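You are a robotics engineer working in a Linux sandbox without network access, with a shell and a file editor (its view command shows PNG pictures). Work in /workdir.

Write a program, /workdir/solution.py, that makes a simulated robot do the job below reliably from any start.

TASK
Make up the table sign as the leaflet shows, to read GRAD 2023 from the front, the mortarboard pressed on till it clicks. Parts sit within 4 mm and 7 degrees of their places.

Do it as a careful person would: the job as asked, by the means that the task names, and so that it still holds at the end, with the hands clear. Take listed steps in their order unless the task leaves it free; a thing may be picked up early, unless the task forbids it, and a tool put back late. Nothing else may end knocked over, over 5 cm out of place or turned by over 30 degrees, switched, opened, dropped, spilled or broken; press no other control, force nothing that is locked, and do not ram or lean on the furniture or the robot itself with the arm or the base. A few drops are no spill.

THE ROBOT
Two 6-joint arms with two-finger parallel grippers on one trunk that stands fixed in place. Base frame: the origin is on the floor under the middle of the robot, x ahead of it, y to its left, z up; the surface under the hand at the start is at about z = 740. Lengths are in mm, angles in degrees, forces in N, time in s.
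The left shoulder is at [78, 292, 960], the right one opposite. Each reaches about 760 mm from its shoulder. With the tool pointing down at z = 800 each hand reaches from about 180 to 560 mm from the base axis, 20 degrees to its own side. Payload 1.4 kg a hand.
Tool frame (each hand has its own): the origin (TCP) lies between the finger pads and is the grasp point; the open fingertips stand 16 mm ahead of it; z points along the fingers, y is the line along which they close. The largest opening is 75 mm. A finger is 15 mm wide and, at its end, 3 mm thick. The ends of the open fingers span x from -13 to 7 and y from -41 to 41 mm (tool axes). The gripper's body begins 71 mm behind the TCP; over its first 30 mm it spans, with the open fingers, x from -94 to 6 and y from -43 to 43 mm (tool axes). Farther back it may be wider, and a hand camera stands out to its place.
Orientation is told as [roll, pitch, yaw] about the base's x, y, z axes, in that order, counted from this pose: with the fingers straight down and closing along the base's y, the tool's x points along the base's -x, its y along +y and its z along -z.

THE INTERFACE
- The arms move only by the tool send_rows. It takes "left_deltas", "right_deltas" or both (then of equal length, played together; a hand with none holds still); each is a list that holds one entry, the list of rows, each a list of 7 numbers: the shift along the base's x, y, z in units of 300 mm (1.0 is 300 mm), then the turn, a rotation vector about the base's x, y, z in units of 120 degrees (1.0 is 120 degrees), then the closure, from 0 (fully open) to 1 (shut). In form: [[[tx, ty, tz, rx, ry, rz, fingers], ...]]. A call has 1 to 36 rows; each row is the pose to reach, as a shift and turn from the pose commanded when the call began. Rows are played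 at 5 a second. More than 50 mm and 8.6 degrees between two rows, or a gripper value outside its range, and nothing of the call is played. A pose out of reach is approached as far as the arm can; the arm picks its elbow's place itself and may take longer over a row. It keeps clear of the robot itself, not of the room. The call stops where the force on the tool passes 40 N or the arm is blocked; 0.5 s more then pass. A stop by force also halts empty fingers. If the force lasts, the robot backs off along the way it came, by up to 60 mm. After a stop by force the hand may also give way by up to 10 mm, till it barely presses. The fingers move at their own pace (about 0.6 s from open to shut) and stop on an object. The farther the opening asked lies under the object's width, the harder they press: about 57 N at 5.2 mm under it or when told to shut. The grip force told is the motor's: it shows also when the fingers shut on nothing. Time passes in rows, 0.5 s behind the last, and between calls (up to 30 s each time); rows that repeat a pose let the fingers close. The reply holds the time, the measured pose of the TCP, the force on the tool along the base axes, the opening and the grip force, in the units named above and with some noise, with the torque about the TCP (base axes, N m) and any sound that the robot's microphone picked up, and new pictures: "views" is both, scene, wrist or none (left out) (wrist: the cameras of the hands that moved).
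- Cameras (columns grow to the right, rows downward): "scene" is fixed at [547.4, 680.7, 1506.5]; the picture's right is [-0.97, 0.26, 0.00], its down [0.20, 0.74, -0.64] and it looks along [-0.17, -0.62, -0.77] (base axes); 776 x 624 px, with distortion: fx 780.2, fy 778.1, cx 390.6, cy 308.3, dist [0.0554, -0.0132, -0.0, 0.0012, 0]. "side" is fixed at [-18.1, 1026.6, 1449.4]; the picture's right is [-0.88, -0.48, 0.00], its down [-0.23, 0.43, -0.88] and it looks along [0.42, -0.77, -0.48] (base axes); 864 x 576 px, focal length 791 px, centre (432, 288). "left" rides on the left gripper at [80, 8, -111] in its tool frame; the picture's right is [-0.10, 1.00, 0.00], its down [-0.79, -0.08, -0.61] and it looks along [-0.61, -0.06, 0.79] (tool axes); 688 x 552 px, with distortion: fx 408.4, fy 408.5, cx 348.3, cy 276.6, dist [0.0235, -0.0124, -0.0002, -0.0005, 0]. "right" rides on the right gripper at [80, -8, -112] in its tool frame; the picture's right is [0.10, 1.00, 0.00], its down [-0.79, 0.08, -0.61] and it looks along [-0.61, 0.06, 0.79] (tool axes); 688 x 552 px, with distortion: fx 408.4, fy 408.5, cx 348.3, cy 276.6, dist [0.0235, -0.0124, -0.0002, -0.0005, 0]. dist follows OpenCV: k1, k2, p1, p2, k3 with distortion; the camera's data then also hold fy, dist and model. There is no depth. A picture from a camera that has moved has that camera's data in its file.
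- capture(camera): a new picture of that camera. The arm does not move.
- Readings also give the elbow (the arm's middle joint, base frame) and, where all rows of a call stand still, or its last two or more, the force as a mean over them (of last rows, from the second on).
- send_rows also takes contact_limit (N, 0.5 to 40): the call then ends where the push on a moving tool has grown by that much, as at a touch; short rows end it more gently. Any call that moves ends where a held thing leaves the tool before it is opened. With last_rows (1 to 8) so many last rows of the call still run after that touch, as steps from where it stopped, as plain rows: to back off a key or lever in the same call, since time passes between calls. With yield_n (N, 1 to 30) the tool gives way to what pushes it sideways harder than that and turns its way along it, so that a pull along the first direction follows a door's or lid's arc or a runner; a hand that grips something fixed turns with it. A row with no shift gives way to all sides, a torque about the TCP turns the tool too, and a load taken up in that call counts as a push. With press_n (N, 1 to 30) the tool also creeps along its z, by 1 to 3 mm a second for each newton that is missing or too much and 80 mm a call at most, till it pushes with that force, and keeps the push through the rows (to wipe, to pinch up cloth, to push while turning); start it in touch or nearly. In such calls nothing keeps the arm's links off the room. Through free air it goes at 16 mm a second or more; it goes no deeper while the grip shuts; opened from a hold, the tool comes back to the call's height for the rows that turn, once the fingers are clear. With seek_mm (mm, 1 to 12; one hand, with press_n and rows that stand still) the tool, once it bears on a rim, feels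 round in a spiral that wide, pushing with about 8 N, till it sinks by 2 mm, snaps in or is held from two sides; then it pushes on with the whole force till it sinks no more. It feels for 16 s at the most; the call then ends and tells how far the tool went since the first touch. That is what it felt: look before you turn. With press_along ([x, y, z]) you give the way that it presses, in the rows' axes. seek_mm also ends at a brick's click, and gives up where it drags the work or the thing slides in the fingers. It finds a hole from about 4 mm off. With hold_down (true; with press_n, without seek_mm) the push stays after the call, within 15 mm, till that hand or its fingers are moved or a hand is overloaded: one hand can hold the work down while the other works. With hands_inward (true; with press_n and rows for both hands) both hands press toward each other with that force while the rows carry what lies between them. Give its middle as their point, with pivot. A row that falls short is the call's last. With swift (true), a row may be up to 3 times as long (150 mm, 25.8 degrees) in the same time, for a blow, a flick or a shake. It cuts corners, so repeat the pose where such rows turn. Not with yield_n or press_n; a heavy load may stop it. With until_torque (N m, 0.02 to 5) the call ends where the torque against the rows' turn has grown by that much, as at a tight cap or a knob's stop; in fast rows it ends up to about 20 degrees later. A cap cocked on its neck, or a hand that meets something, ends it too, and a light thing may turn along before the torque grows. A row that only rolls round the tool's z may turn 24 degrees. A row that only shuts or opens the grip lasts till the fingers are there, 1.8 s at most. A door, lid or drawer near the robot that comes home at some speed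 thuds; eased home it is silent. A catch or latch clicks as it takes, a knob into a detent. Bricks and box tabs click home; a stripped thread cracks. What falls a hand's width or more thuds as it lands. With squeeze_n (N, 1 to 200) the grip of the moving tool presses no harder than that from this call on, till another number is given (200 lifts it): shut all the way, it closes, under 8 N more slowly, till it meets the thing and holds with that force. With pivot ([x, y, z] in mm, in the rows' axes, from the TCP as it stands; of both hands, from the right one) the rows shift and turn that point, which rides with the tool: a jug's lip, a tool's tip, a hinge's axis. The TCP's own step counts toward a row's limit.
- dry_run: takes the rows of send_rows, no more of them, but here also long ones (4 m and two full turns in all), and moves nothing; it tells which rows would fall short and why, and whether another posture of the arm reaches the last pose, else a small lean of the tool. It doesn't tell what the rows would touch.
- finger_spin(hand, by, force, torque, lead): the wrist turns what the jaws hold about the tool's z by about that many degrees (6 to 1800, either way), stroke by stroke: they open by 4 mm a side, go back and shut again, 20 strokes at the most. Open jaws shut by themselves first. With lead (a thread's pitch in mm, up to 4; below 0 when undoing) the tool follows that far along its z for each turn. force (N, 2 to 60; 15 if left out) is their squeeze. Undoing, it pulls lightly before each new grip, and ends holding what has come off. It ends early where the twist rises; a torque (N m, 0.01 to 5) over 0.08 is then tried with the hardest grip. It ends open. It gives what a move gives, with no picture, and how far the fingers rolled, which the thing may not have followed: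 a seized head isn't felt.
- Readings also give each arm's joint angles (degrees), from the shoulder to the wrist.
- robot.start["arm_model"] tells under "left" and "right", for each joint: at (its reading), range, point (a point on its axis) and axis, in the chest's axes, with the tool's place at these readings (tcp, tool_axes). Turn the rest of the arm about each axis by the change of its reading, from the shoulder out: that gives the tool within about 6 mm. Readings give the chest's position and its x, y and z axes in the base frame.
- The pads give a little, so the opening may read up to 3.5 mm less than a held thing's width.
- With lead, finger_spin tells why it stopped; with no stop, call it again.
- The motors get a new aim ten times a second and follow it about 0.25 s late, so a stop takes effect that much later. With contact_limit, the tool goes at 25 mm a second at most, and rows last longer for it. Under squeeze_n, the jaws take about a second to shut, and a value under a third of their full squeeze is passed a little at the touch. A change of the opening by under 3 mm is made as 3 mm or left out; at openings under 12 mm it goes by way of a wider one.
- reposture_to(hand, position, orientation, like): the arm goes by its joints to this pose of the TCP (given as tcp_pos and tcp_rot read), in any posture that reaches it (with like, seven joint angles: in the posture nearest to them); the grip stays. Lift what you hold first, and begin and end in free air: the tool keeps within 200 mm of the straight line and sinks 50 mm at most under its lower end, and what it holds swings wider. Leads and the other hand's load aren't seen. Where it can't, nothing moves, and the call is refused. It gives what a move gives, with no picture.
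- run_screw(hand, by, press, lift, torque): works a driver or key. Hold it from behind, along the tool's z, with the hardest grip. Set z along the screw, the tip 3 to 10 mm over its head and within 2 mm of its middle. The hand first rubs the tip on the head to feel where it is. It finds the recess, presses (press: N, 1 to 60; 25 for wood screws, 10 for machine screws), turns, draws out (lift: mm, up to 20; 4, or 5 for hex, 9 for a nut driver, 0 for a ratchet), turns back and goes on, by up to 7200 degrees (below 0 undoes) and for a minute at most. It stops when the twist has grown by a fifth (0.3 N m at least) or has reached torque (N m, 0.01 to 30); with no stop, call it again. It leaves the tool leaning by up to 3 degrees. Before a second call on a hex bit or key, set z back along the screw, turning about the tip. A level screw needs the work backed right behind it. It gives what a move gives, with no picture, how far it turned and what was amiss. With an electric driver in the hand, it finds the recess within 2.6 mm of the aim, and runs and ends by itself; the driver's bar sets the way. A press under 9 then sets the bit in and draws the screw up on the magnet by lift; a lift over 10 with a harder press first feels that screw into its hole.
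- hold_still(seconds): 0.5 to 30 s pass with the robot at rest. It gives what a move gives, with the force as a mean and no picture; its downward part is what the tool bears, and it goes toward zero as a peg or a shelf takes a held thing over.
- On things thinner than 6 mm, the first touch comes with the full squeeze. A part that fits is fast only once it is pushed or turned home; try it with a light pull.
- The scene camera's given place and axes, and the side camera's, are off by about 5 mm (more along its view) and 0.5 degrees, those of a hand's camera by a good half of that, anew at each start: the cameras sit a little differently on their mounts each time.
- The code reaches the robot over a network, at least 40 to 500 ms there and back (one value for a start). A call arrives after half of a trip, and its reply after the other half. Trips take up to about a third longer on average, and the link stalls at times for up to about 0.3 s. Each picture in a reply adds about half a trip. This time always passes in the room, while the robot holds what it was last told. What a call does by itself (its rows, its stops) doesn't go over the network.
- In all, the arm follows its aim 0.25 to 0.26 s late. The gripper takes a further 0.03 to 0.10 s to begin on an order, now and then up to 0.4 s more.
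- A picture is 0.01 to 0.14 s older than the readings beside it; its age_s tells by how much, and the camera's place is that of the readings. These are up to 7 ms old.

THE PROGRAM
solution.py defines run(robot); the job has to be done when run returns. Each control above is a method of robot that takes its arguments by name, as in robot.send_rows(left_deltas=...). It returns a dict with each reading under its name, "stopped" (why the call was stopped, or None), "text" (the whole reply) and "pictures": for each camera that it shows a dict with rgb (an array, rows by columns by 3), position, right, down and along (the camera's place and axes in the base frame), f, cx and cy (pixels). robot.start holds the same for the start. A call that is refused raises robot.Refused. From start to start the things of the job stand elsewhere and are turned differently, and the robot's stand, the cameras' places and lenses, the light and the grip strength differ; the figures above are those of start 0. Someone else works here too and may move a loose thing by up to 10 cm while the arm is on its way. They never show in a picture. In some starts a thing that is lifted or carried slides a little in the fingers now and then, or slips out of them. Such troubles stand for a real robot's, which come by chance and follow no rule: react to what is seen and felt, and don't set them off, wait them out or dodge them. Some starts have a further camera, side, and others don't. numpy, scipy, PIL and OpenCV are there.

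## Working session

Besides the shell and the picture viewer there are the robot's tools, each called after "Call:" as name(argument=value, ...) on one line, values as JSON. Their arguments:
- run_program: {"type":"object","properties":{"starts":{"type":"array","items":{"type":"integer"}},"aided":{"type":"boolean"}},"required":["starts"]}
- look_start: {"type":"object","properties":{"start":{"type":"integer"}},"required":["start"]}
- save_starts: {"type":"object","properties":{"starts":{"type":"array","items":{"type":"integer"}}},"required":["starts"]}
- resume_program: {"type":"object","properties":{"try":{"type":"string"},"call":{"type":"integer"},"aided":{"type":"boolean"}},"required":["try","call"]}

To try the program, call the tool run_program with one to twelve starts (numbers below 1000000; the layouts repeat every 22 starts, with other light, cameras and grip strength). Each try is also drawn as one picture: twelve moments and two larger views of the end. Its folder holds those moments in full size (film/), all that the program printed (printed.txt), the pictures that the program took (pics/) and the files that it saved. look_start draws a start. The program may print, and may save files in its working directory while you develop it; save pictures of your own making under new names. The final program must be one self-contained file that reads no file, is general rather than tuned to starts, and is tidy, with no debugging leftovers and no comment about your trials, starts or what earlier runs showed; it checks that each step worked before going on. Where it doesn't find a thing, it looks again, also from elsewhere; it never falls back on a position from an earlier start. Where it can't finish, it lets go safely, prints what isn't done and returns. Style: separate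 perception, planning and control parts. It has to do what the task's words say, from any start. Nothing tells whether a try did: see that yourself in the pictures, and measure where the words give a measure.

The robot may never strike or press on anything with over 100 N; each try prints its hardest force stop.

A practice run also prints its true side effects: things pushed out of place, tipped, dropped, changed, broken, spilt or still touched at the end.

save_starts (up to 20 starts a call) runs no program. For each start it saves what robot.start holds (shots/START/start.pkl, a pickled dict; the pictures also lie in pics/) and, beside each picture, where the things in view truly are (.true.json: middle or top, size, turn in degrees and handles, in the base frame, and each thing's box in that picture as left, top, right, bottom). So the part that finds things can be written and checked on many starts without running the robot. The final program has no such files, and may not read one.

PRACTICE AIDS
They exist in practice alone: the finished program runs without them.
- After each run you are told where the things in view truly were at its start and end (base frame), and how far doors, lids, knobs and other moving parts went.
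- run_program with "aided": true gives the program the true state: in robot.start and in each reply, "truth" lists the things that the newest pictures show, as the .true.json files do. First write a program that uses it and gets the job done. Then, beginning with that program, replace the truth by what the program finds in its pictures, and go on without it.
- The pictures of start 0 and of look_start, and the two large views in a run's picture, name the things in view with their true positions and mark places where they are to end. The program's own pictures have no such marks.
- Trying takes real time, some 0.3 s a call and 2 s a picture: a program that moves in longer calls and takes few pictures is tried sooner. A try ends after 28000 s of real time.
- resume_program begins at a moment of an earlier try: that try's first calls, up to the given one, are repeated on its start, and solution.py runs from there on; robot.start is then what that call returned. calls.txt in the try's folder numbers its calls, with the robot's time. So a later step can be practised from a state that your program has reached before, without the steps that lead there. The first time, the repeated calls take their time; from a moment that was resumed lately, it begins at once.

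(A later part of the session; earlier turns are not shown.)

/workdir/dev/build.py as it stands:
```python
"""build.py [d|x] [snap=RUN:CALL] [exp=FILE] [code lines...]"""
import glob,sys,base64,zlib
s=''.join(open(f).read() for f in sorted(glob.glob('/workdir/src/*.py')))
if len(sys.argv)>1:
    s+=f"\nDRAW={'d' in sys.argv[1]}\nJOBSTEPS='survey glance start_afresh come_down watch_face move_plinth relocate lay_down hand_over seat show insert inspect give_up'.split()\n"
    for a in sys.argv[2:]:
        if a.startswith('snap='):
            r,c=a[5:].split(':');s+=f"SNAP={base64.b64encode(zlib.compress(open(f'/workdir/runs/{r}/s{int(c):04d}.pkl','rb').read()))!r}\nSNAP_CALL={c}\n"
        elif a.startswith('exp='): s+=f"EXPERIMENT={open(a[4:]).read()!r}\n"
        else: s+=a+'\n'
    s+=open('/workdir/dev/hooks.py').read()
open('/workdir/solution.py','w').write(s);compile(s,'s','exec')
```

```bash
cd /workdir && python3 dev/build.py d "CALL_CAP=1400" "CPU_CAP=700" && cat src/e_world.py
```

```text
# ======================================================================================
# Perception: where everything is
# ======================================================================================

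# Standard deviations of a pose's step: shifts along x, y, z and turns about them.
ON_TABLE = (20, 20, 0.15, 0.1, 0.1, 20)
NUDGED = (2, 2, 0.01, 0.01, 0.01, 2)
ANY_WAY = (5, 5, 5, 6, 6, 6)
IN_SEAT = (0.3, 0.2, 1.5, 1, 1, 1)
IN_HAND = (2, 0.4, 2, 0.8, 3, 0.8)
WANDER = (0.7, 0.7, 0.7, 0.18, 0.18, 0.18)
FIT_FLOOR = (0.08, 0.08, 0.25, 0.08, 0.08, 0.05)

TABLE_AREA = ((130, -690), (820, 690))
GOOD_FIT, CLEAR_FIT, SURE_FIT, GOOD_LIKENESS = 0.55, 0.62, 0.85, 0.6
VAGUE, SURPRISING = 7.0, 30.0

Match = collections.namedtuple("Match", "likeness kind pose")


def variances(deviations):
    return np.diag(np.square(deviations, dtype=float))


class Frame:
    """A camera or a thing: a pose that is known against a parent, or against the base."""

    def __init__(self, parent=None, local=None):
        self.parent, self.local = parent, local

    @property
    def pose(self):
        return self.local if self.parent is None else self.parent.pose @ self.local


class Thing(Frame):
    def __init__(self, kind):
        super().__init__()
        self.kind, self.shape = kind, shape_of(kind)
        self.colour = {"plinth": NAVY, "cap": BLACK}.get(kind, GOLD if kind.isalpha() else WHITE)
        self.handled, self.hold = False, np.eye(4)
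        # The cameras that have seen it where it lies, how often in a row it has been missed, and
        # where it was last seen or felt.
        self.witnesses, self.misses, self.trace = set(), 0, None

    def note(self, camera):
        self.witnesses.add(camera)
        self.misses, self.trace = 0, self.middle

    @property
    def in_hand(self):
        return isinstance(self.parent, Arm)

    @property
    def is_askew(self):
        """Whether a held character's pose has it lie otherwise than flat between the pads."""
        _, squareness, _, offset = (self.local @ self.hold)[1]
        return (self.in_hand and self.shape.is_plate
                and (squareness < np.cos(2.5 * RAD) or abs(offset) > 2))

    @property
    def known(self):
        return self.local is not None and (self.parent is None or self.in_hand or self.parent.known)

    @property
    def middle(self):
        return apply(self.pose, self.shape.centre)


class Estimator:
    """A Kalman filter over poses and over the arms' errors, six numbers to a block."""

    def __init__(self):
        self.blocks = {}
        self.covariance = np.zeros((0, 0))

    def add(self, owner, name, deviations):
        size = len(self.covariance)
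        self.blocks[owner, name] = slice(size, size + 6)
        self.covariance = np.pad(self.covariance, (0, 6))
        self.loosen(owner, name, variances(deviations))

    def loosen(self, owner, name, covariance, keep=1.0):
        """Keeps that share of what is known of a block, and adds to its uncertainty."""
        block = self.blocks[owner, name]
        self.covariance[block] *= keep
        self.covariance[:, block] *= keep
        self.covariance[block, block] += covariance

    def save(self):
        return self.covariance.copy(), {key: getattr(*key) for key in self.blocks}

    def restore(self, saved):
        covariance, values = saved
        self.covariance = covariance.copy()
        for key, value in values.items():
            setattr(*key, value)

    def jacobian(self, frame):
        """How a frame's pose in the base depends on the blocks."""
        J = np.zeros((6, len(self.covariance)))
        if isinstance(frame, Arm):
            joints = tool_jacobian(frame.hand, frame.q)
            J[:, self.blocks[frame, "offsets"]] = joints
            J[:, self.blocks[frame, "flex"]] = joints * gravity_levers(frame.hand, frame.q)
            J[:, self.blocks[frame, "base"]] = lever(frame.read[:3, 3] - frame.base[:3, 3])
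            J[:, self.blocks[frame, "wander"]] = np.eye(6)
        elif frame.parent is None:
            J[:, self.blocks[frame, "local"]] = np.eye(6)
        else:
            parent = frame.parent.pose
            J = lever(parent[:3, :3] @ frame.local[:3, 3]) @ self.jacobian(frame.parent)
            J[:, self.blocks[frame, "local"]] = in_axes(parent)
        return J

    def relative(self, frame, viewer):
        """A frame's pose in the viewer's frame, and how that depends on the blocks."""
        seen, eye = frame.pose, viewer.pose
        J = self.jacobian(frame) - lever(seen[:3, 3] - eye[:3, 3]) @ self.jacobian(viewer)
        return inverse(eye) @ seen, in_axes(eye).T @ J

    def predict(self, frame, viewer):
        T, J = self.relative(frame, viewer)
        return T, J @ self.covariance @ J.T + 1e-6 * np.eye(6)

    @staticmethod
    def _softened(fit):
        soften = np.linalg.inv(np.eye(6) + fit.information @ variances(FIT_FLOOR))
        return soften @ fit.information, soften @ fit.gradient

    def surprise(self, frame, viewer, fit):
        """The squared Mahalanobis distance between a fit and what was expected."""
        T, expected = self.predict(frame, viewer)
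        H, gradient = self._softened(fit)
        pull = H @ difference(fit.pose, T) + gradient
        return pull @ np.linalg.solve(H @ expected @ H + H + 1e-4 * np.eye(6), pull)

    def absorb(self, frame, viewer, fit):
        H, gradient = self._softened(fit)
        total = np.zeros(len(self.covariance))
        for _ in range(2):
            T, J = self.relative(frame, viewer)
            spread = self.covariance @ J.T
            gain = spread @ np.linalg.inv(np.eye(6) + H @ J @ spread)
            step = gain @ (H @ (difference(fit.pose, T) + J @ total) + gradient) - total
            total += step
            for (owner, name), block in self.blocks.items():
                value = getattr(owner, name)
                if value is not None and step[block].any():
                    setattr(owner, name,
                            nudged(value, step[block]) if value.ndim == 2 else value + step[block])
        self.covariance -= gain @ H @ spread.T
        self.covariance = (self.covariance + self.covariance.T) / 2


class World:
    """The arms, cameras and things, kept up to date from readings and pictures."""

    def __init__(self, start):
        self.random = np.random.default_rng(0)
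        self.filter = Estimator()
        self.arms = {hand: Arm(hand) for hand in HANDS}
        for arm in self.arms.values():
            arm.take(start)
            self.filter.add(arm, "offsets", (1.0, 0.8, 0.8, 1.8, 1.8, 1.8))
            self.filter.add(arm, "flex", (0.01, 0.1, 0.1, 0.2, 0.25, 0.1))
            self.filter.add(arm, "base", (5, 5, 4, 0.5, 0.5, 0.5))
            self.filter.add(arm, "wander", WANDER)
        self.plinth = Thing("plinth")
        self.parts = [Thing(kind) for kind in KINDS]
        self.things = [self.plinth] + self.parts
        for thing in self.things:
            self.filter.add(thing, "local", ON_TABLE)
        self.leaflet = Thing("leaflet")
        self.cameras = {}
        for name in CAMERAS:
            self._add_camera(Picture(name, start["pictures"][name]))
        self.prior = self.filter.save()

    def start_afresh(self):
        """Forgets the errors of arms and cameras, and the places of the things on the table."""
        seated = [(part, part.local) for part in self.parts if part.parent is self.plinth]
        self.filter.restore(self.prior)
        for part, local in seated:
            self.put(part, self.plinth, local, IN_SEAT)

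    def _add_camera(self, picture):
        arm = self.arms.get(picture.camera)
        camera = self.cameras[picture.camera] = Frame(arm, picture.eye)
        if arm is None:
            self.filter.add(camera, "local", (7, 7, 7, 0.5, 0.5, 0.5))
            return
        camera.local = inverse(arm.read) @ picture.eye
        self.filter.add(camera, "local", (3.5, 2.5, 3.5, 0.25, 0.25, 0.25))
        fit = fit_fingers(picture, arm.opening, *self.filter.predict(arm, camera), self.random)
        if fit.score > GOOD_FIT:
            self.filter.absorb(arm, camera, fit)

    def take(self, reply):
        """Takes in the readings. What was learnt of an arm's small errors fades as it moves."""
        for arm in self.arms.values():
            before = arm.q
            arm.take(reply)
            keep = np.exp(-abs(arm.q - before).max() / 25 - 0.01)
            arm.wander = arm.wander * keep
            self.filter.loosen(arm, "wander", (1 - keep ** 2) * variances(WANDER), keep)
            part = self.held(arm.hand)
            if part is not None:
                part.trace = part.middle
                self.filter.loosen(part, "local", 0.01 * self._stir(part))

    def put(self, thing, parent, local, deviations):
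        """Gives a thing a new pose; the deviations are in its parent's axes."""
        thing.parent, thing.local = parent, local
        thing.witnesses, thing.misses = set(), 0
        self.filter.loosen(thing, "local", variances(deviations), keep=0.0)

    def lose(self, thing):
        thing.parent = thing.local = None

    def attach(self, part, hand, grasp):
        """A hand has shut on a part, which squares it and centres it between the pads."""
        local = inverse(self.arms[hand].pose) @ part.pose
        local = turn(np.cross(local[:3, :3] @ grasp[:3, 1], Y) / RAD) @ local
        local = shift(y=-(local @ grasp)[1, 3]) @ local
        self.put(part, self.arms[hand], local, IN_HAND)
        part.hold = grasp

    def held(self, hand):
        return next((part for part in self.parts if part.parent is self.arms[hand]), None)

    def occupant(self, step):
        """The part that sits in the seat of a step as it should, or None."""
        kind, seat = SEATS[step]
        middle = shift(*shape_of(kind).centre)
        return next((part for part in self.parts if part.kind == kind and part.parent is self.plinth
                     and is_near(part.local @ middle, seat @ middle, 3.2, 6.0)), None)

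    def whole(self, kind):
        """The shape by which a kind of thing is recognised: the plinth's has what sits in it."""
        if kind != "plinth":
            return shape_of(kind)
        return sign_shape(tuple(step for step in range(len(SEATS)) if self.occupant(step)))

    def with_parts(self, thing):
        return [one for one in self.things if thing in (one, one.parent)]

    def bodies(self, without=()):
        """The shapes and poses of the things whose place is known."""
        return [(thing.shape, thing.pose) for thing in self.things + [self.leaflet]
                if thing.known and thing not in without]

    # ----- Following things from picture to picture

    def develop(self, camera, data):
        picture = Picture(camera, data)
        picture.eye = self.cameras[camera].pose
        if camera in HANDS:
            tool = inverse(self.cameras[camera].local)
            picture.hide([apply(tool, points)
                          for points in gripper_screens(camera, self.arms[camera].opening)])
        return picture

    def _screens(self, picture, without=()):
        """What may hide things from the camera, in its frame."""
        bodies = self.bodies(without) + [body for hand, arm in self.arms.items()
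                                         if hand != picture.camera for body in arm.bodies()]
        back = inverse(self.cameras[picture.camera].pose)
        return [(shape, back @ T) for shape, T in bodies]

    def _in_view(self, picture, thing):
        """Points of a thing that are in plain view, and their share of the side that it shows."""
        T = inverse(self.cameras[picture.camera].pose) @ thing.pose
        points, normals = (part[::len(part) // 150] for part in thing.shape.surface)
        points = apply(T, points)
        points = points[((normals @ T[:3, :3].T) * points).sum(1) < 0]
        shown = points[picture.shows(points)]
        shown = shown[~hidden(shown, self._screens(picture, [thing]), 1.0)]
        return shown, len(shown) / max(len(points), 1)

    def share_in_view(self, picture, thing):
        return self._in_view(picture, thing)[1]

    def observe(self, picture, first=()):
        """Brings the world up to date with a picture, and tells how well each thing in it fits."""
        self._take_bearings(picture)
        scores = {}
        seated = [self.occupant(step) for step in range(len(SEATS))]
        others = [thing for thing in self.things if thing.known and thing not in [*seated, *first]]
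        # Things in full view go first: a piece of a thing is easily taken for another piece.
        others.sort(key=lambda thing: (self.share_in_view(picture, thing) < 0.8,
                                       self._vagueness(picture, thing)))
        for thing in [*first, *others]:
            share = self.share_in_view(picture, thing) if thing.known else 0
            least = 0.12 if thing in first or thing is self.plinth else 0.5
            if share < least or (thing in others and self._vagueness(picture, thing) > VAGUE):
                continue
            score = self._refit(picture, thing, persist=thing in first)
            if score:
                scores[thing] = score
                thing.note(picture.camera)
                if thing.kind == "cap" and thing.parent is None:
                    self._find_tassel(picture, thing)
            elif (share > 0.6 and thing not in seated and thing.parent in (None, *scores)
                  and picture.camera in (*HANDS, *thing.witnesses)
                  and self._is_gone(picture, thing)):
                thing.misses += 1
                if thing in first or thing.misses > 1:
                    self.lose(thing)
        for part in seated if picture.camera in HANDS and scores.get(self.plinth, 0) > 0.7 else ():
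            if part is not None and self._lacks_paint(picture, part):
                self.lose(part)
        for thing in others:
            if 0 < scores.get(thing, 0) < SURE_FIT and self._may_be_mistaken(picture, thing):
                self.confirm(picture, thing)
        if (self.plinth.known and picture.camera in set(HANDS) - self.plinth.witnesses
                and self.share_in_view(picture, self.plinth) > 0.5):
            self.confirm(picture, self.plinth)
        self.search(picture)
        return scores

    def _take_bearings(self, picture):
        """While a camera's pose is vague, one thing is easily taken for another. Each is fitted
        in turn, and the fit is kept that the rest of the picture bears out best."""
        things = [thing for thing in self.things if thing.known and not thing.in_hand]
        shares = {thing: self.share_in_view(picture, thing) for thing in things
                  if thing.parent is None and self._vagueness(picture, thing) > VAGUE}
        before = best = self.filter.save()
        most = 0.0
        for anchor in sorted(shares, key=shares.get, reverse=True):
            score = shares[anchor] > 0.4 and self._refit(picture, anchor, False)
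< truncated lines 334-377 >
...:3, :3] @ thing.shape.centre)[:3]
        noise = thing.shape.grain ** 2 * np.eye(2)
        gain = covariance @ H.T @ np.linalg.inv(H @ covariance @ H.T + noise)
        return nudged(T, gain @ axes.T @ offset), covariance - gain @ H @ covariance

    def _find_tassel(self, picture, cap):
        """Turns the square cap by quarters till its cord lies where the picture shows it."""
        T = inverse(self.cameras[picture.camera].pose) @ cap.pose
        cord = lattice((-1.5, -25, BOARD_TOP + 0.5), (1.5, -9, BOARD_TOP + 0.5), 0.75)
        cords = apply(T @ rot_z([0, 90, 180, 270]), cord)
        points = cords.reshape(-1, 3)
        shown = picture.shows(points) & ~hidden(points, self._screens(picture, [cap]), 1.0)
        yellow = picture.tones_at(cords, 0.5)[..., 1] * shown.reshape(4, -1)
        yellow = np.percentile(yellow, 80, axis=1)
        if T[:3, 2] @ T[:3, 3] < 0 and yellow.max() > np.sort(yellow)[-2] + 0.2:
            cap.local = cap.local @ rot_z(90 * yellow.argmax())

    def _stir(self, thing):
        """How a thing may have been nudged or have slid, in its parent's axes."""
        if thing.parent is self.plinth:
            return variances((0.8, 0.3, 2.5, 1.2, 2.5, 0.8))
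        if thing.parent is not None:
            return variances((2.5, 0.2, 2.5, 0.5, 5, 0.5))
        return variances(NUDGED if lies_flat(thing) else ANY_WAY)

    def _refit(self, picture, thing, persist):
        """Fits a thing near its pose, farther off only if need be, and gives the fit's score."""
        camera = self.cameras[picture.camera]
        screens = self._screens(picture, [thing])
        T, covariance = self.filter.predict(thing, camera)
        if self._vagueness(picture, thing) > VAGUE:
            T, covariance = self._narrowed(picture, thing, T, covariance)
        axes = in_axes(inverse(camera.pose) @ (thing.parent.pose if thing.parent else np.eye(4)))
        stir = self._stir(thing)
        best = None
        for widen in (0.05,) if is_edge_on(thing, T) else (0.1, 1, 4, 9) if persist else (0.1, 1):
            loose = covariance + widen * axes @ stir @ axes.T
            fit = fit_shape(picture, thing.shape, T, loose, screens, self.random)
            if fit is None:
                break
            if is_edge_on(thing, T) or is_edge_on(thing, fit.pose):
                if self.filter.surprise(thing, camera, fit) > SURPRISING:
                    continue
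                if thing.parent is not None:
                    fit = fit._replace(score=fit.weakest)
            if best is None or fit.score > best.score + 0.07:
                best = fit
            if best.score > 0.72:
                break
        if best is None or best.score < GOOD_FIT:
            return 0.0
        before = self.filter.save()
        for _ in range(3):
            if self.filter.surprise(thing, camera, best) < SURPRISING:
                break
            self.filter.loosen(thing, "local", stir)
            stir = 4 * stir
        self.filter.absorb(thing, camera, best)
        if thing.is_askew:
            self.filter.restore(before)
            return 0.0
        return best.score

    # ----- Searching for things

    def search(self, picture):
        """Looks in the seats and all over the table for the things whose place isn't known."""
        for step, (kind, seat) in enumerate(SEATS):
            part = next((part for part in self.parts if part.kind == kind and part.handled
                         and part.local is None), None)
            if part is not None and self.plinth.known and self.occupant(step) is None:
                self.put(part, self.plinth, seat, IN_SEAT)
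                if (self.share_in_view(picture, part) < 0.4
                        or self._refit(picture, part, False) < 0.65):
                    self.lose(part)
        for colour in (NAVY, GOLD, WHITE, BLACK):
            # While the plinth is lost, the parts that sit in it would be taken for loose ones.
            if colour != NAVY and any(part.parent and not part.known for part in self.parts):
                break
            group = [thing for thing in self.things if thing.colour == colour]
            for spot in self._spots(picture, colour) if any(t.local is None for t in group) else ():
                wanted = [thing for thing in group if thing.local is None]
                if not wanted or any(shape.distance(apply(inverse(T), spot[None]))[0] < 5
                                     for shape, T in self.bodies()):
                    continue
                kind, fit, flat = self.identify(picture, spot, group, wanted)
                thing = next((thing for thing in wanted if thing.kind == kind), None)
                if thing is not None:
                    self._enter(picture, thing, fit, flat)

    def _may_be_mistaken(self, picture, part):
        """Whether a loose part may be one that is missing, and the picture can tell."""
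        return (picture.camera in HANDS and part.known and part.parent is None
                and any(not one.known for one in self.parts if one.colour == part.colour)
                and self.share_in_view(picture, part) > 0.9)

    def confirm(self, picture, thing):
        """Whether a close picture bears out what a thing is and how it lies; puts it right."""
        group = [one for one in self.things if one.colour == thing.colour]
        kind, fit, flat = self.identify(picture, thing.middle, group, [thing],
                                        self.with_parts(thing))
        if kind == thing.kind:
            found = self.cameras[picture.camera].pose @ fit.pose
            if any(is_near(T, thing.pose, 6, 10) for T in found @ thing.shape.symmetries):
                return True
        self.lose(thing)
        loose = [one for one in group if one.kind == kind and one.parent is None]
        if loose:
            self._enter(picture, min(loose, key=lambda one: one.known), fit, flat)
        return False

    def _enter(self, picture, thing, fit, flat):
        """Gives a thing the pose of a fit, face up where it looks the same either way."""
        camera = self.cameras[picture.camera]
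        fit = fit._replace(pose=min(fit.pose @ thing.shape.symmetries,
                                    key=lambda T: (camera.pose @ T)[2, 1]))
        T = camera.pose @ fit.pose
        if flat:
            self.put(thing, None, laid_flat(thing.shape, T), ON_TABLE)
        else:
            self.put(thing, None, T, (20, 20, 8, 15, 15, 20))
        self.filter.absorb(thing, camera, fit)
        thing.note(picture.camera)
        if thing.kind == "cap":
            self._find_tassel(picture, thing)

    def _spots(self, picture, colour):
        """Places on the table where the picture shows unexplained patches of a colour."""
        eye = self.cameras[picture.camera].pose
        step = 6
        xs, ys = (np.arange(low, high, step) for low, high in zip(*TABLE_AREA))
        table = np.stack(np.meshgrid(xs, ys, [TABLE_Z + 1], indexing="ij"), -1)[:, :, 0]
        points = apply(inverse(eye), table)
        shown = picture.shows(points)
        free = shown.copy()
        free[free] = ~hidden(points[free], self._screens(picture), 3.0)
        bright, yellow = np.moveaxis(picture.tones_at(points, 3.0), -1, 0)
        plain = free & (abs(bright) < 0.5) & (abs(yellow) < 0.2)
        bright = bright - (ndimage.gaussian_filter(bright * plain, 10)
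                           / (ndimage.gaussian_filter(1.0 * plain, 10) + 0.01))
        likely, width, least, height = {
            NAVY: ((yellow < -0.22) & (bright < -0.3), 7, 0.3, 50),
            GOLD: (yellow > 0.4, 3, 0.2, 12),
            WHITE: ((bright > 0.2) & (abs(yellow) < 0.3), 2.5, 0.1, 15),
            BLACK: ((bright < -0.5) & (abs(yellow) < 0.22), 3, 0.4, 18)}[colour]
        density = ndimage.gaussian_filter(1.0 * (likely & free), width)
        density += self.random.uniform(0, 1e-4, density.shape)
        peaks = (density == ndimage.maximum_filter(density, int(3 * width))) & (density > least)
        # A patch that runs out of the area is likely to be furniture or floor, and comes last.
        patches = ndimage.label(likely & shown)[0]
        outer = np.isin(patches, np.r_[patches[[0, -1]].ravel(), patches[:, [0, -1]].ravel()])
        rank = ndimage.maximum_filter(outer & likely & shown, int(2 * width)) - density
        spots = table[peaks][np.argsort(rank[peaks])]
        spots += (eye[:3, 3] - spots) * height / (eye[2, 3] - TABLE_Z)
        return spots[:14]

    def identify(self, picture, spot, group, wanted, without=()):
        """Which kind of the group lies at a spot, with its fit and whether it lies flat."""
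        screens = self._screens(picture, without)
        handled = {thing.kind for thing in wanted if thing.handled} - {"plinth"}
        patch, matches = self._match_round(picture, spot, group, handled, screens)
        # A large thing's middle may lie far from the spot, where it looks otherwise.
        middle = apply(matches[0].pose, self.whole(matches[0].kind).centre)
        if np.linalg.norm(middle - spot) > 40 and matches[0].likeness > GOOD_LIKENESS / 2:
            patch, matches = self._match_round(picture, middle, group, handled, screens)
        best = (0, None, None, False)
        for rank, (likeness, kind, T) in enumerate(matches[:4]):
            if likeness < max(GOOD_LIKENESS - 0.15, matches[0].likeness - 0.12):
                break
            shape = self.whole(kind)
            for flat in (True, False) if kind in handled else (True,):
                fit = self._fit_new(picture, shape, T, flat, screens)
                if fit is not None and kind == "plinth" and (rank == 0 or fit.score > GOOD_FIT):
                    fit = self._fit_lengthwise(picture, shape, fit, screens)
                if fit is None or fit.score < GOOD_FIT:
                    continue
                likeness = patch.match(shape, fit.pose)[0]
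                merit = likeness + 0.5 * fit.score - 0.05 * (not flat)
                if likeness > GOOD_LIKENESS and merit > best[0]:
                    best = (merit, kind, fit, flat)
        return best[1:]

    def _match_round(self, picture, spot, group, handled, screens):
        """The patch round a spot, and the resting poses of a group's kinds most like it."""
        eye = self.cameras[picture.camera].pose
        back, first = inverse(eye), self.whole(group[0].kind)
        patch = Patch(picture, apply(back, spot), 1.6 * first.radius, first.grain, back[:3, 2],
                      screens)
        matches = []
        for kind in dict.fromkeys(thing.kind for thing in group):
            shape = self.whole(kind)
            for rest in shape.stances if kind in handled else shape.rests[:1]:
                tried = [(*patch.match(shape, back @ turned), turned)
                         for turned in rot_z(np.arange(0, 360, 12)) @ rest]
                for likeness, middle, turned in sorted(tried, key=lambda match: -match[0])[:2]:
                    ray = eye[:3, :3] @ middle
                    height = apply(shape.resting(turned), shape.centre)[2]
                    middle = eye[:3, 3] + ray * (height - eye[2, 3]) / ray[2]
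                    matches.append(Match(likeness, kind, shape.resting(turned, *middle[:2])))
        return patch, sorted(matches, key=lambda match: -match.likeness)

    def _fit_new(self, picture, shape, T, flat, screens):
        camera = self.cameras[picture.camera]
        eye = camera.pose
        middle = apply(T, shape.centre)
        J = lever(middle - eye[:3, 3]) @ self.filter.jacobian(camera)
        # The match has fixed the middle on a ray: what the camera's error leaves open is the
        # depth along that ray and the lean.
        error = J @ self.filter.covariance @ J.T
        ray = unit(middle - eye[:3, 3])
        slide = np.diag([0.0, 0, 0, 1, 1, 0])
        slide[:3, 2] = ray / ray[2]
        reach = 1.5 * shape.grain
        covariance = slide @ error @ slide.T + variances(
            (reach, reach, 0.2, 0.2, 0.2, 5) if flat else (reach, reach, 6, 12, 12, 6))
        axes = in_axes(eye).T @ lever(T[:3, 3] - middle)
        return fit_shape(picture, shape, inverse(eye) @ T, axes @ covariance @ axes.T, screens,
                         self.random)

    def _fit_lengthwise(self, picture, shape, fit, screens):
        """The best fit among shifts of the plinth along its rows, which all look much alike."""
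        T = laid_flat(shape, self.cameras[picture.camera].pose @ fit.pose)
        fits = [self._fit_new(picture, shape, T @ shift(x), True, screens)
                for x in range(-150, 151, 15)]
        return max(filter(None, [fit] + fits), key=lambda fit: fit.samples * (fit.score - 0.5))

    def find_leaflet(self, pictures):
        """Places the leaflet where the pictures look most like its print, if they do clearly."""
        def likeness(places, grain):
            sheet = lattice((-204, 6), (204, 291), 1.6 * grain)
            ink = sum(dark * np.clip(box_distance(sheet, low, high) / grain - 0.5, -1, 0)
                      for low, high, dark in PRINT)
            T = rot_z(places[:, 2]) @ rot_y(30)
            T[:, :3, 3] = np.c_[places[:, :2], np.full(len(places), TABLE_Z)]
            total = np.zeros(len(places))
            for picture in pictures:
                points = apply(inverse(picture.eye) @ T, np.c_[np.zeros(len(sheet)), sheet])
                shown = picture.shows(points)
                count = shown.sum(1, keepdims=True) + 1e-6
                a, b = (shown * (tone - (shown * tone).sum(1, keepdims=True) / count)
                        for tone in (ink, picture.tones_at(points, grain / 2)[..., 0]))
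                alike = (a * b).sum(1) / np.sqrt((a * a).sum(1) * (b * b).sum(1) + 10)
                total += np.sqrt(shown.mean(1)) * alike * abs(alike)
            return total

        places = lattice((560, -320, -24), (800, 320, 24), 16)
        for grain in (16, 10, 7):
            merit = likeness(places, grain)
            best = places[np.argsort(-merit)[:8]]
            around = lattice((-1, -1, -1), (1, 1, 1), 0.5) * (0.6, 0.6, 0.45) * grain
            places = (best[:, None] + around).reshape(-1, 3)
        if merit.max() > 0.5:
            self.leaflet.local = shift(*best[0, :2], TABLE_Z) @ rot_z(best[0, 2])


def is_edge_on(thing, T):
    """Seen edge on, a character fits wrong poses as well as its own, so it may not jump."""
    return thing.shape.is_plate and abs(unit(apply(T, thing.shape.centre)) @ T[:3, 1]) < 0.3


def laid_flat(shape, T):
    """The resting pose on the table that is nearest to a pose."""
    rest = max(shape.rests, key=lambda rest: rest[2, :3] @ T[2, :3])
    spin = T[:3, :3] @ rest[:3, :3].T
    angle = heading((spin[0, 0] + spin[1, 1], spin[1, 0] - spin[0, 1]))
    return shape.resting(rot_z(angle) @ rest, *apply(T, shape.centre)[:2])


def lies_flat(thing):
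    return is_near(thing.pose, laid_flat(thing.shape, thing.pose), 2, 2)
```

Call:
run_program(starts=[269,266,275,276,277,278,279,280,281,282,283,284])

```text
start 269: the program ran to its end; ended at 912 s after 519 calls; force stops 0; side effects: none; picture: runs/038_start269/film.png
truly, at the start (base frame, mm): sign plinth middle [474.0, 8.0, 779.0], turned 170.0 degrees; g-shaped letter middle [711.0, -365.0, 748.0], turned -97.0 degrees; r-shaped letter middle [548.0, 169.0, 748.0], turned -98.0 degrees; a-shaped letter middle [558.0, -301.0, 748.0], turned -73.0 degrees; d-shaped letter middle [627.0, 288.0, 748.0], turned -116.0 degrees; two-shaped numeral middle [390.0, -209.0, 748.0], turned -91.0 degrees; zero-shaped numeral middle [329.0, 215.0, 748.0], turned -97.0 degrees; two-shaped numeral middle [409.0, 155.0, 748.0], turned -82.0 degrees; three-shaped numeral middle [513.0, -404.0, 748.0], turned -45.0 degrees; mortarboard middle [337.0, -140.0, 751.0], turned -95.0 degrees
truly, at the end (base frame, mm): sign plinth middle [328.0, -2.0, 779.0], turned 110.0 degrees; g-shaped letter middle [334.0, -105.0, 846.0], turned 110.0 degrees; r-shaped letter middle [312.0, -43.0, 846.0], turned 110.0 degrees; a-shaped letter middle [289.0, 19.0, 846.0], turned 110.0 degrees; d-shaped letter middle [266.0, 81.0, 846.0], turned 109.0 degrees; two-shaped numeral middle [359.0, 0.0, 781.0], turned 110.0 degrees; zero-shaped numeral middle [377.0, -47.0, 781.0], turned 110.0 degrees; two-shaped numeral middle [394.0, -94.0, 781.0], turned 110.0 degrees; three-shaped numeral middle [343.0, 47.0, 781.0], turned 110.0 degrees; mortarboard middle [329.0, 109.0, 791.0], turned 110.0 degrees
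The sign is made up.
calls 519 pics 210 clock 911 cpu 99

start 266: the program ran to its end; ended at 928 s after 526 calls; force stops 0; side effects: none; picture: runs/038_start266/film.png
truly, at the start (base frame, mm): sign plinth middle [516.0, 48.0, 779.0], turned -89.0 degrees; g-shaped letter middle [605.0, -293.0, 748.0], turned -122.0 degrees; r-shaped letter middle [562.0, 271.0, 748.0], turned -97.0 degrees; a-shaped letter middle [610.0, -167.0, 748.0], turned -49.0 degrees; d-shaped letter middle [577.0, 398.0, 748.0], turned -114.0 degrees; two-shaped numeral middle [399.0, -189.0, 748.0], turned -112.0 degrees; zero-shaped numeral middle [435.0, 334.0, 748.0], turned -103.0 degrees; two-shaped numeral middle [388.0, 223.0, 748.0], turned -123.0 degrees; three-shaped numeral middle [487.0, -186.0, 748.0], turned -75.0 degrees; mortarboard middle [390.0, -44.0, 751.0], turned 177.0 degrees
truly, at the end (base frame, mm): sign plinth middle [350.0, 30.0, 779.0], turned -68.0 degrees; g-shaped letter middle [341.0, 133.0, 846.0], turned -68.0 degrees; r-shaped letter middle [365.0, 72.0, 846.0], turned -68.0 degrees; a-shaped letter middle [390.0, 10.0, 846.0], turned -68.0 degrees; d-shaped letter middle [414.0, -51.0, 846.0], turned -68.0 degrees; two-shaped numeral middle [281.0, 120.0, 781.0], turned -68.0 degrees; zero-shaped numeral middle [300.0, 74.0, 781.0], turned -68.0 degrees; two-shaped numeral middle [319.0, 27.0, 781.0], turned -68.0 degrees; three-shaped numeral middle [337.0, -19.0, 781.0], turned -68.0 degrees; mortarboard middle [353.0, -81.0, 791.0], turned -68.0 degrees
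The sign is made up.
calls 526 pics 208 clock 927 cpu 102

start 275: the program ran to its end; ended at 872 s after 488 calls; force stops 0; side effects: none; picture: runs/038_start275/film.png
truly, at the start (base frame, mm): sign plinth middle [574.0, 11.0, 779.0], turned -104.0 degrees; g-shaped letter middle [581.0, -309.0, 748.0], turned -100.0 degrees; r-shaped letter middle [561.0, 220.0, 748.0], turned -95.0 degrees; a-shaped letter middle [585.0, -219.0, 748.0], turned -87.0 degrees; d-shaped letter middle [588.0, 333.0, 748.0], turned -70.0 degrees; two-shaped numeral middle [359.0, -197.0, 748.0], turned -99.0 degrees; zero-shaped numeral middle [427.0, 266.0, 748.0], turned -107.0 degrees; two-shaped numeral middle [330.0, 113.0, 748.0], turned -112.0 degrees; three-shaped numeral middle [480.0, -328.0, 748.0], turned -69.0 degrees; mortarboard middle [316.0, -71.0, 751.0], turned -137.0 degrees
truly, at the end (base frame, mm): sign plinth middle [351.0, 48.0, 779.0], turned -64.0 degrees; g-shaped letter middle [335.0, 151.0, 846.0], turned -64.0 degrees; r-shaped letter middle [364.0, 91.0, 846.0], turned -64.0 degrees; a-shaped letter middle [392.0, 31.0, 846.0], turned -64.0 degrees; d-shaped letter middle [421.0, -28.0, 846.0], turned -64.0 degrees; two-shaped numeral middle [277.0, 133.0, 781.0], turned -64.0 degrees; zero-shaped numeral middle [298.0, 88.0, 781.0], turned -64.0 degrees; two-shaped numeral middle [320.0, 43.0, 781.0], turned -64.0 degrees; three-shaped numeral middle [342.0, -2.0, 781.0], turned -64.0 degrees; mortarboard middle [362.0, -62.0, 791.0], turned -64.0 degrees
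Trouble: the D isn't where it was
The sign is made up.
calls 488 pics 204 clock 871 cpu 88

start 276: the program ran to its end; ended at 1098 s after 549 calls; force stops 0; side effects: none; picture: runs/038_start276/film.png
truly, at the start (base frame, mm): sign plinth middle [511.0, 3.0, 779.0], turned 0.0 degrees; g-shaped letter middle [555.0, -363.0, 748.0], turned -100.0 degrees; r-shaped letter middle [560.0, 170.0, 748.0], turned -98.0 degrees; a-shaped letter middle [588.0, -259.0, 748.0], turned -109.0 degrees; d-shaped letter middle [588.0, 274.0, 748.0], turned -117.0 degrees; two-shaped numeral middle [365.0, -150.0, 748.0], turned -105.0 degrees; zero-shaped numeral middle [383.0, 216.0, 748.0], turned -94.0 degrees; two-shaped numeral middle [370.0, 116.0, 748.0], turned -91.0 degrees; three-shaped numeral middle [350.0, -295.0, 748.0], turned -97.0 degrees; mortarboard middle [614.0, -132.0, 751.0], turned -145.0 degrees
truly, at the end (base frame, mm): sign plinth middle [360.0, 23.0, 779.0], turned 40.0 degrees; g-shaped letter middle [265.0, -17.0, 846.0], turned 40.0 degrees; r-shaped letter middle [316.0, 25.0, 846.0], turned 40.0 degrees; a-shaped letter middle [366.0, 67.0, 846.0], turned 40.0 degrees; d-shaped letter middle [417.0, 109.0, 846.0], turned 40.0 degrees; two-shaped numeral middle [372.0, -6.0, 781.0], turned 39.0 degrees; zero-shaped numeral middle [334.0, -38.0, 781.0], turned 40.0 degrees; two-shaped numeral middle [295.0, -69.0, 781.0], turned 40.0 degrees; three-shaped numeral middle [411.0, 26.0, 781.0], turned 39.0 degrees; mortarboard middle [464.0, 60.0, 791.0], turned 40.0 degrees
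Trouble: the cap isn't where it was
The sign is made up.
calls 549 pics 218 clock 1096 cpu 139

start 277: the program ran to its end; ended at 837 s after 478 calls; force stops 0; side effects: none; picture: runs/038_start277/film.png
truly, at the start (base frame, mm): sign plinth middle [590.0, -83.0, 779.0], turned 93.0 degrees; g-shaped letter middle [690.0, -374.0, 748.0], turned -89.0 degrees; r-shaped letter middle [557.0, 122.0, 748.0], turned -85.0 degrees; a-shaped letter middle [613.0, -291.0, 748.0], turned -83.0 degrees; d-shaped letter middle [573.0, 245.0, 748.0], turned -109.0 degrees; two-shaped numeral middle [359.0, -296.0, 748.0], turned -66.0 degrees; zero-shaped numeral middle [449.0, 244.0, 748.0], turned -69.0 degrees; two-shaped numeral middle [391.0, 10.0, 748.0], turned -79.0 degrees; three-shaped numeral middle [476.0, -421.0, 748.0], turned -103.0 degrees; mortarboard middle [469.0, -158.0, 751.0], turned 88.0 degrees
truly, at the end (base frame, mm): sign plinth middle [371.0, -86.0, 779.0], turned 132.0 degrees; g-shaped letter middle [416.0, -179.0, 846.0], turned 133.0 degrees; r-shaped letter middle [371.0, -130.0, 846.0], turned 133.0 degrees; a-shaped letter middle [326.0, -81.0, 846.0], turned 132.0 degrees; d-shaped letter middle [282.0, -33.0, 846.0], turned 133.0 degrees; two-shaped numeral middle [399.0, -72.0, 781.0], turned 132.0 degrees; zero-shaped numeral middle [433.0, -109.0, 781.0], turned 132.0 degrees; two-shaped numeral middle [467.0, -146.0, 781.0], turned 132.0 degrees; three-shaped numeral middle [365.0, -35.0, 781.0], turned 132.0 degrees; mortarboard middle [329.0, 17.0, 791.0], turned 132.0 degrees
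The sign is made up.
calls 478 pics 190 clock 836 cpu 76

start 278: the program ran to its end; ended at 823 s after 448 calls; force stops 0; side effects: none; picture: runs/038_start278/film.png
truly, at the start (base frame, mm): sign plinth middle [463.0, -34.0, 779.0], turned -171.0 degrees; g-shaped letter middle [557.0, -394.0, 748.0], turned -83.0 degrees; r-shaped letter middle [667.0, 106.0, 748.0], turned -71.0 degrees; a-shaped letter middle [550.0, -177.0, 748.0], turned -62.0 degrees; d-shaped letter middle [624.0, 247.0, 748.0], turned -79.0 degrees; two-shaped numeral middle [335.0, -210.0, 748.0], turned -63.0 degrees; zero-shaped numeral middle [407.0, 233.0, 748.0], turned -117.0 degrees; two-shaped numeral middle [558.0, 148.0, 748.0], turned -122.0 degrees; three-shaped numeral middle [506.0, -291.0, 748.0], turned -80.0 degrees; mortarboard middle [344.0, -301.0, 751.0], turned -74.0 degrees
truly, at the end (base frame, mm): sign plinth middle [381.0, -22.0, 779.0], turned 130.0 degrees; g-shaped letter middle [422.0, -117.0, 846.0], turned 130.0 degrees; r-shaped letter middle [379.0, -66.0, 846.0], turned 130.0 degrees; a-shaped letter middle [337.0, -16.0, 846.0], turned 130.0 degrees; d-shaped letter middle [294.0, 35.0, 846.0], turned 130.0 degrees; two-shaped numeral middle [410.0, -9.0, 781.0], turned 130.0 degrees; zero-shaped numeral middle [442.0, -48.0, 781.0], turned 130.0 degrees; two-shaped numeral middle [474.0, -86.0, 781.0], turned 130.0 degrees; three-shaped numeral middle [378.0, 29.0, 781.0], turned 130.0 degrees; mortarboard middle [343.0, 83.0, 791.0], turned 130.0 degrees
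The sign is made up.
calls 448 pics 193 clock 822 cpu 81

start 279: the program ran to its end; ended at 1107 s after 510 calls; force stops 0; side effects: none; picture: runs/038_start279/film.png
truly, at the start (base frame, mm): sign plinth middle [573.0, -66.0, 779.0], turned -79.0 degrees; g-shaped letter middle [647.0, -383.0, 748.0], turned -128.0 degrees; r-shaped letter middle [563.0, 142.0, 748.0], turned -96.0 degrees; a-shaped letter middle [668.0, -282.0, 748.0], turned -89.0 degrees; d-shaped letter middle [560.0, 265.0, 748.0], turned -75.0 degrees; two-shaped numeral middle [487.0, -286.0, 748.0], turned -119.0 degrees; zero-shaped numeral middle [315.0, 112.0, 748.0], turned -46.0 degrees; two-shaped numeral middle [360.0, 16.0, 748.0], turned -99.0 degrees; three-shaped numeral middle [511.0, -362.0, 748.0], turned -95.0 degrees; mortarboard middle [312.0, -146.0, 751.0], turned 141.0 degrees
truly, at the end (base frame, mm): sign plinth middle [335.0, 51.0, 779.0], turned -62.0 degrees; g-shaped letter middle [315.0, 152.0, 846.0], turned -62.0 degrees; r-shaped letter middle [346.0, 94.0, 846.0], turned -62.0 degrees; a-shaped letter middle [377.0, 36.0, 846.0], turned -61.0 degrees; d-shaped letter middle [408.0, -22.0, 846.0], turned -62.0 degrees; two-shaped numeral middle [257.0, 133.0, 781.0], turned -62.0 degrees; zero-shaped numeral middle [280.0, 88.0, 781.0], turned -62.0 degrees; two-shaped numeral middle [305.0, 44.0, 781.0], turned -61.0 degrees; three-shaped numeral middle [328.0, 0.0, 781.0], turned -62.0 degrees; mortarboard middle [351.0, -59.0, 791.0], turned -62.0 degrees
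Trouble: the A isn't where it was
The sign is made up.
calls 510 pics 204 clock 1105 cpu 91

start 280: the program ran to its end; ended at 790 s after 457 calls; force stops 0; side effects: none; picture: runs/038_start280/film.png
truly, at the start (base frame, mm): sign plinth middle [507.0, -79.0, 779.0], turned 93.0 degrees; g-shaped letter middle [592.0, -414.0, 748.0], turned -80.0 degrees; r-shaped letter middle [598.0, 155.0, 748.0], turned -78.0 degrees; a-shaped letter middle [566.0, -284.0, 748.0], turned -92.0 degrees; d-shaped letter middle [638.0, 239.0, 748.0], turned -82.0 degrees; two-shaped numeral middle [395.0, -285.0, 748.0], turned -58.0 degrees; zero-shaped numeral middle [352.0, 215.0, 748.0], turned -52.0 degrees; two-shaped numeral middle [445.0, 134.0, 748.0], turned -81.0 degrees; three-shaped numeral middle [479.0, -406.0, 748.0], turned -104.0 degrees; mortarboard middle [330.0, -170.0, 751.0], turned 45.0 degrees
truly, at the end (base frame, mm): sign plinth middle [363.0, -51.0, 779.0], turned 114.0 degrees; g-shaped letter middle [376.0, -154.0, 846.0], turned 114.0 degrees; r-shaped letter middle [349.0, -93.0, 846.0], turned 114.0 degrees; a-shaped letter middle [322.0, -33.0, 846.0], turned 114.0 degrees; d-shaped letter middle [296.0, 28.0, 846.0], turned 113.0 degrees; two-shaped numeral middle [394.0, -47.0, 781.0], turned 114.0 degrees; zero-shaped numeral middle [414.0, -93.0, 781.0], turned 114.0 degrees; two-shaped numeral middle [435.0, -139.0, 781.0], turned 114.0 degrees; three-shaped numeral middle [374.0, -1.0, 781.0], turned 114.0 degrees; mortarboard middle [356.0, 60.0, 791.0], turned 114.0 degrees
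Trouble: the D has slid in the fingers
The sign is made up.
calls 457 pics 188 clock 790 cpu 79

start 281: the program ran to its end; ended at 820 s after 456 calls; force stops 0; side effects: none; picture: runs/038_start281/film.png
truly, at the start (base frame, mm): sign plinth middle [514.0, 67.0, 779.0], turned -179.0 degrees; g-shaped letter middle [609.0, -264.0, 748.0], turned -90.0 degrees; r-shaped letter middle [571.0, 205.0, 748.0], turned -54.0 degrees; a-shaped letter middle [609.0, -155.0, 748.0], turned -91.0 degrees; d-shaped letter middle [703.0, 305.0, 748.0], turned -100.0 degrees; two-shaped numeral middle [364.0, -148.0, 748.0], turned -68.0 degrees; zero-shaped numeral middle [530.0, 365.0, 748.0], turned -62.0 degrees; two-shaped numeral middle [462.0, 265.0, 748.0], turned -123.0 degrees; three-shaped numeral middle [471.0, -314.0, 748.0], turned -88.0 degrees; mortarboard middle [323.0, -60.0, 751.0], turned -149.0 degrees
truly, at the end (base frame, mm): sign plinth middle [335.0, 103.0, 779.0], turned 121.0 degrees; g-shaped letter middle [360.0, 2.0, 846.0], turned 121.0 degrees; r-shaped letter middle [326.0, 59.0, 846.0], turned 121.0 degrees; a-shaped letter middle [292.0, 116.0, 846.0], turned 121.0 degrees; d-shaped letter middle [259.0, 172.0, 846.0], turned 121.0 degrees; two-shaped numeral middle [365.0, 110.0, 781.0], turned 121.0 degrees; zero-shaped numeral middle [391.0, 68.0, 781.0], turned 121.0 degrees; two-shaped numeral middle [416.0, 24.0, 781.0], turned 122.0 degrees; three-shaped numeral middle [340.0, 153.0, 781.0], turned 121.0 degrees; mortarboard middle [315.0, 212.0, 791.0], turned 120.0 degrees
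The sign is made up.
calls 456 pics 190 clock 819 cpu 86

start 282: the program ran to its end; ended at 939 s after 492 calls; force stops 0; side effects: none; picture: runs/038_start282/film.png
truly, at the start (base frame, mm): sign plinth middle [602.0, -90.0, 779.0], turned -87.0 degrees; g-shaped letter middle [652.0, -431.0, 748.0], turned -126.0 degrees; r-shaped letter middle [552.0, 122.0, 748.0], turned -80.0 degrees; a-shaped letter middle [554.0, -292.0, 748.0], turned -86.0 degrees; d-shaped letter middle [661.0, 195.0, 748.0], turned -93.0 degrees; two-shaped numeral middle [440.0, -322.0, 748.0], turned -107.0 degrees; zero-shaped numeral middle [523.0, 217.0, 748.0], turned -91.0 degrees; two-shaped numeral middle [395.0, -27.0, 748.0], turned -76.0 degrees; three-shaped numeral middle [534.0, -359.0, 748.0], turned -82.0 degrees; mortarboard middle [374.0, -111.0, 751.0], turned 80.0 degrees
truly, at the end (base frame, mm): sign plinth middle [363.0, 96.0, 779.0], turned -50.0 degrees; g-shaped letter middle [323.0, 191.0, 846.0], turned -50.0 degrees; r-shaped letter middle [365.0, 140.0, 846.0], turned -50.0 degrees; a-shaped letter middle [407.0, 89.0, 846.0], turned -50.0 degrees; d-shaped letter middle [450.0, 39.0, 846.0], turned -50.0 degrees; two-shaped numeral middle [271.0, 160.0, 781.0], turned -50.0 degrees; zero-shaped numeral middle [303.0, 122.0, 781.0], turned -50.0 degrees; two-shaped numeral middle [335.0, 83.0, 781.0], turned -50.0 degrees; three-shaped numeral middle [367.0, 45.0, 781.0], turned -50.0 degrees; mortarboard middle [401.0, -9.0, 791.0], turned -51.0 degrees
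The sign is made up.
calls 492 pics 199 clock 938 cpu 93

start 283: the program ran to its end; ended at 938 s after 530 calls; force stops 0; side effects: none; picture: runs/038_start283/film.png
truly, at the start (base frame, mm): sign plinth middle [590.0, -41.0, 779.0], turned 116.0 degrees; g-shaped letter middle [584.0, -422.0, 748.0], turned -83.0 degrees; r-shaped letter middle [582.0, 175.0, 748.0], turned -89.0 degrees; a-shaped letter middle [656.0, -250.0, 748.0], turned -86.0 degrees; d-shaped letter middle [566.0, 258.0, 748.0], turned -97.0 degrees; two-shaped numeral middle [475.0, -287.0, 748.0], turned -108.0 degrees; zero-shaped numeral middle [379.0, 220.0, 748.0], turned -59.0 degrees; two-shaped numeral middle [358.0, 58.0, 748.0], turned -58.0 degrees; three-shaped numeral middle [380.0, -243.0, 748.0], turned -49.0 degrees; mortarboard middle [383.0, -108.0, 751.0], turned 73.0 degrees
truly, at the end (base frame, mm): sign plinth middle [342.0, 10.0, 779.0], turned 96.0 degrees; g-shaped letter middle [322.0, -92.0, 846.0], turned 96.0 degrees; r-shaped letter middle [315.0, -25.0, 846.0], turned 96.0 degrees; a-shaped letter middle [308.0, 40.0, 846.0], turned 97.0 degrees; d-shaped letter middle [301.0, 106.0, 846.0], turned 96.0 degrees; two-shaped numeral middle [372.0, 5.0, 781.0], turned 96.0 degrees; zero-shaped numeral middle [378.0, -45.0, 781.0], turned 96.0 degrees; two-shaped numeral middle [383.0, -95.0, 781.0], turned 96.0 degrees; three-shaped numeral middle [367.0, 54.0, 781.0], turned 96.0 degrees; mortarboard middle [368.0, 118.0, 791.0], turned 96.0 degrees
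Trouble: the 2 isn't where it was
Trouble: the left hand is held up
The sign is made up.
calls 530 pics 211 clock 937 cpu 115

start 284: the program ran to its end; ended at 842 s after 464 calls; force stops 0; side effects: none; picture: runs/038_start284/film.png
truly, at the start (base frame, mm): sign plinth middle [461.0, -9.0, 779.0], turned 150.0 degrees; g-shaped letter middle [641.0, -398.0, 748.0], turned -80.0 degrees; r-shaped letter middle [558.0, 173.0, 748.0], turned -99.0 degrees; a-shaped letter middle [546.0, -225.0, 748.0], turned -86.0 degrees; d-shaped letter middle [679.0, 256.0, 748.0], turned -102.0 degrees; two-shaped numeral middle [423.0, -290.0, 748.0], turned -103.0 degrees; zero-shaped numeral middle [421.0, 252.0, 748.0], turned -92.0 degrees; two-shaped numeral middle [421.0, 183.0, 748.0], turned -113.0 degrees; three-shaped numeral middle [513.0, -372.0, 748.0], turned -46.0 degrees; mortarboard middle [417.0, -194.0, 751.0], turned 19.0 degrees
truly, at the end (base frame, mm): sign plinth middle [334.0, 38.0, 779.0], turned 110.0 degrees; g-shaped letter middle [340.0, -65.0, 846.0], turned 110.0 degrees; r-shaped letter middle [317.0, -3.0, 846.0], turned 110.0 degrees; a-shaped letter middle [295.0, 59.0, 846.0], turned 110.0 degrees; d-shaped letter middle [272.0, 121.0, 846.0], turned 109.0 degrees; two-shaped numeral middle [366.0, 40.0, 781.0], turned 110.0 degrees; zero-shaped numeral middle [382.0, -7.0, 781.0], turned 110.0 degrees; two-shaped numeral middle [400.0, -54.0, 781.0], turned 110.0 degrees; three-shaped numeral middle [349.0, 87.0, 781.0], turned 109.0 degrees; mortarboard middle [335.0, 149.0, 791.0], turned 110.0 degrees
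The sign is made up.
calls 464 pics 192 clock 841 cpu 84
```

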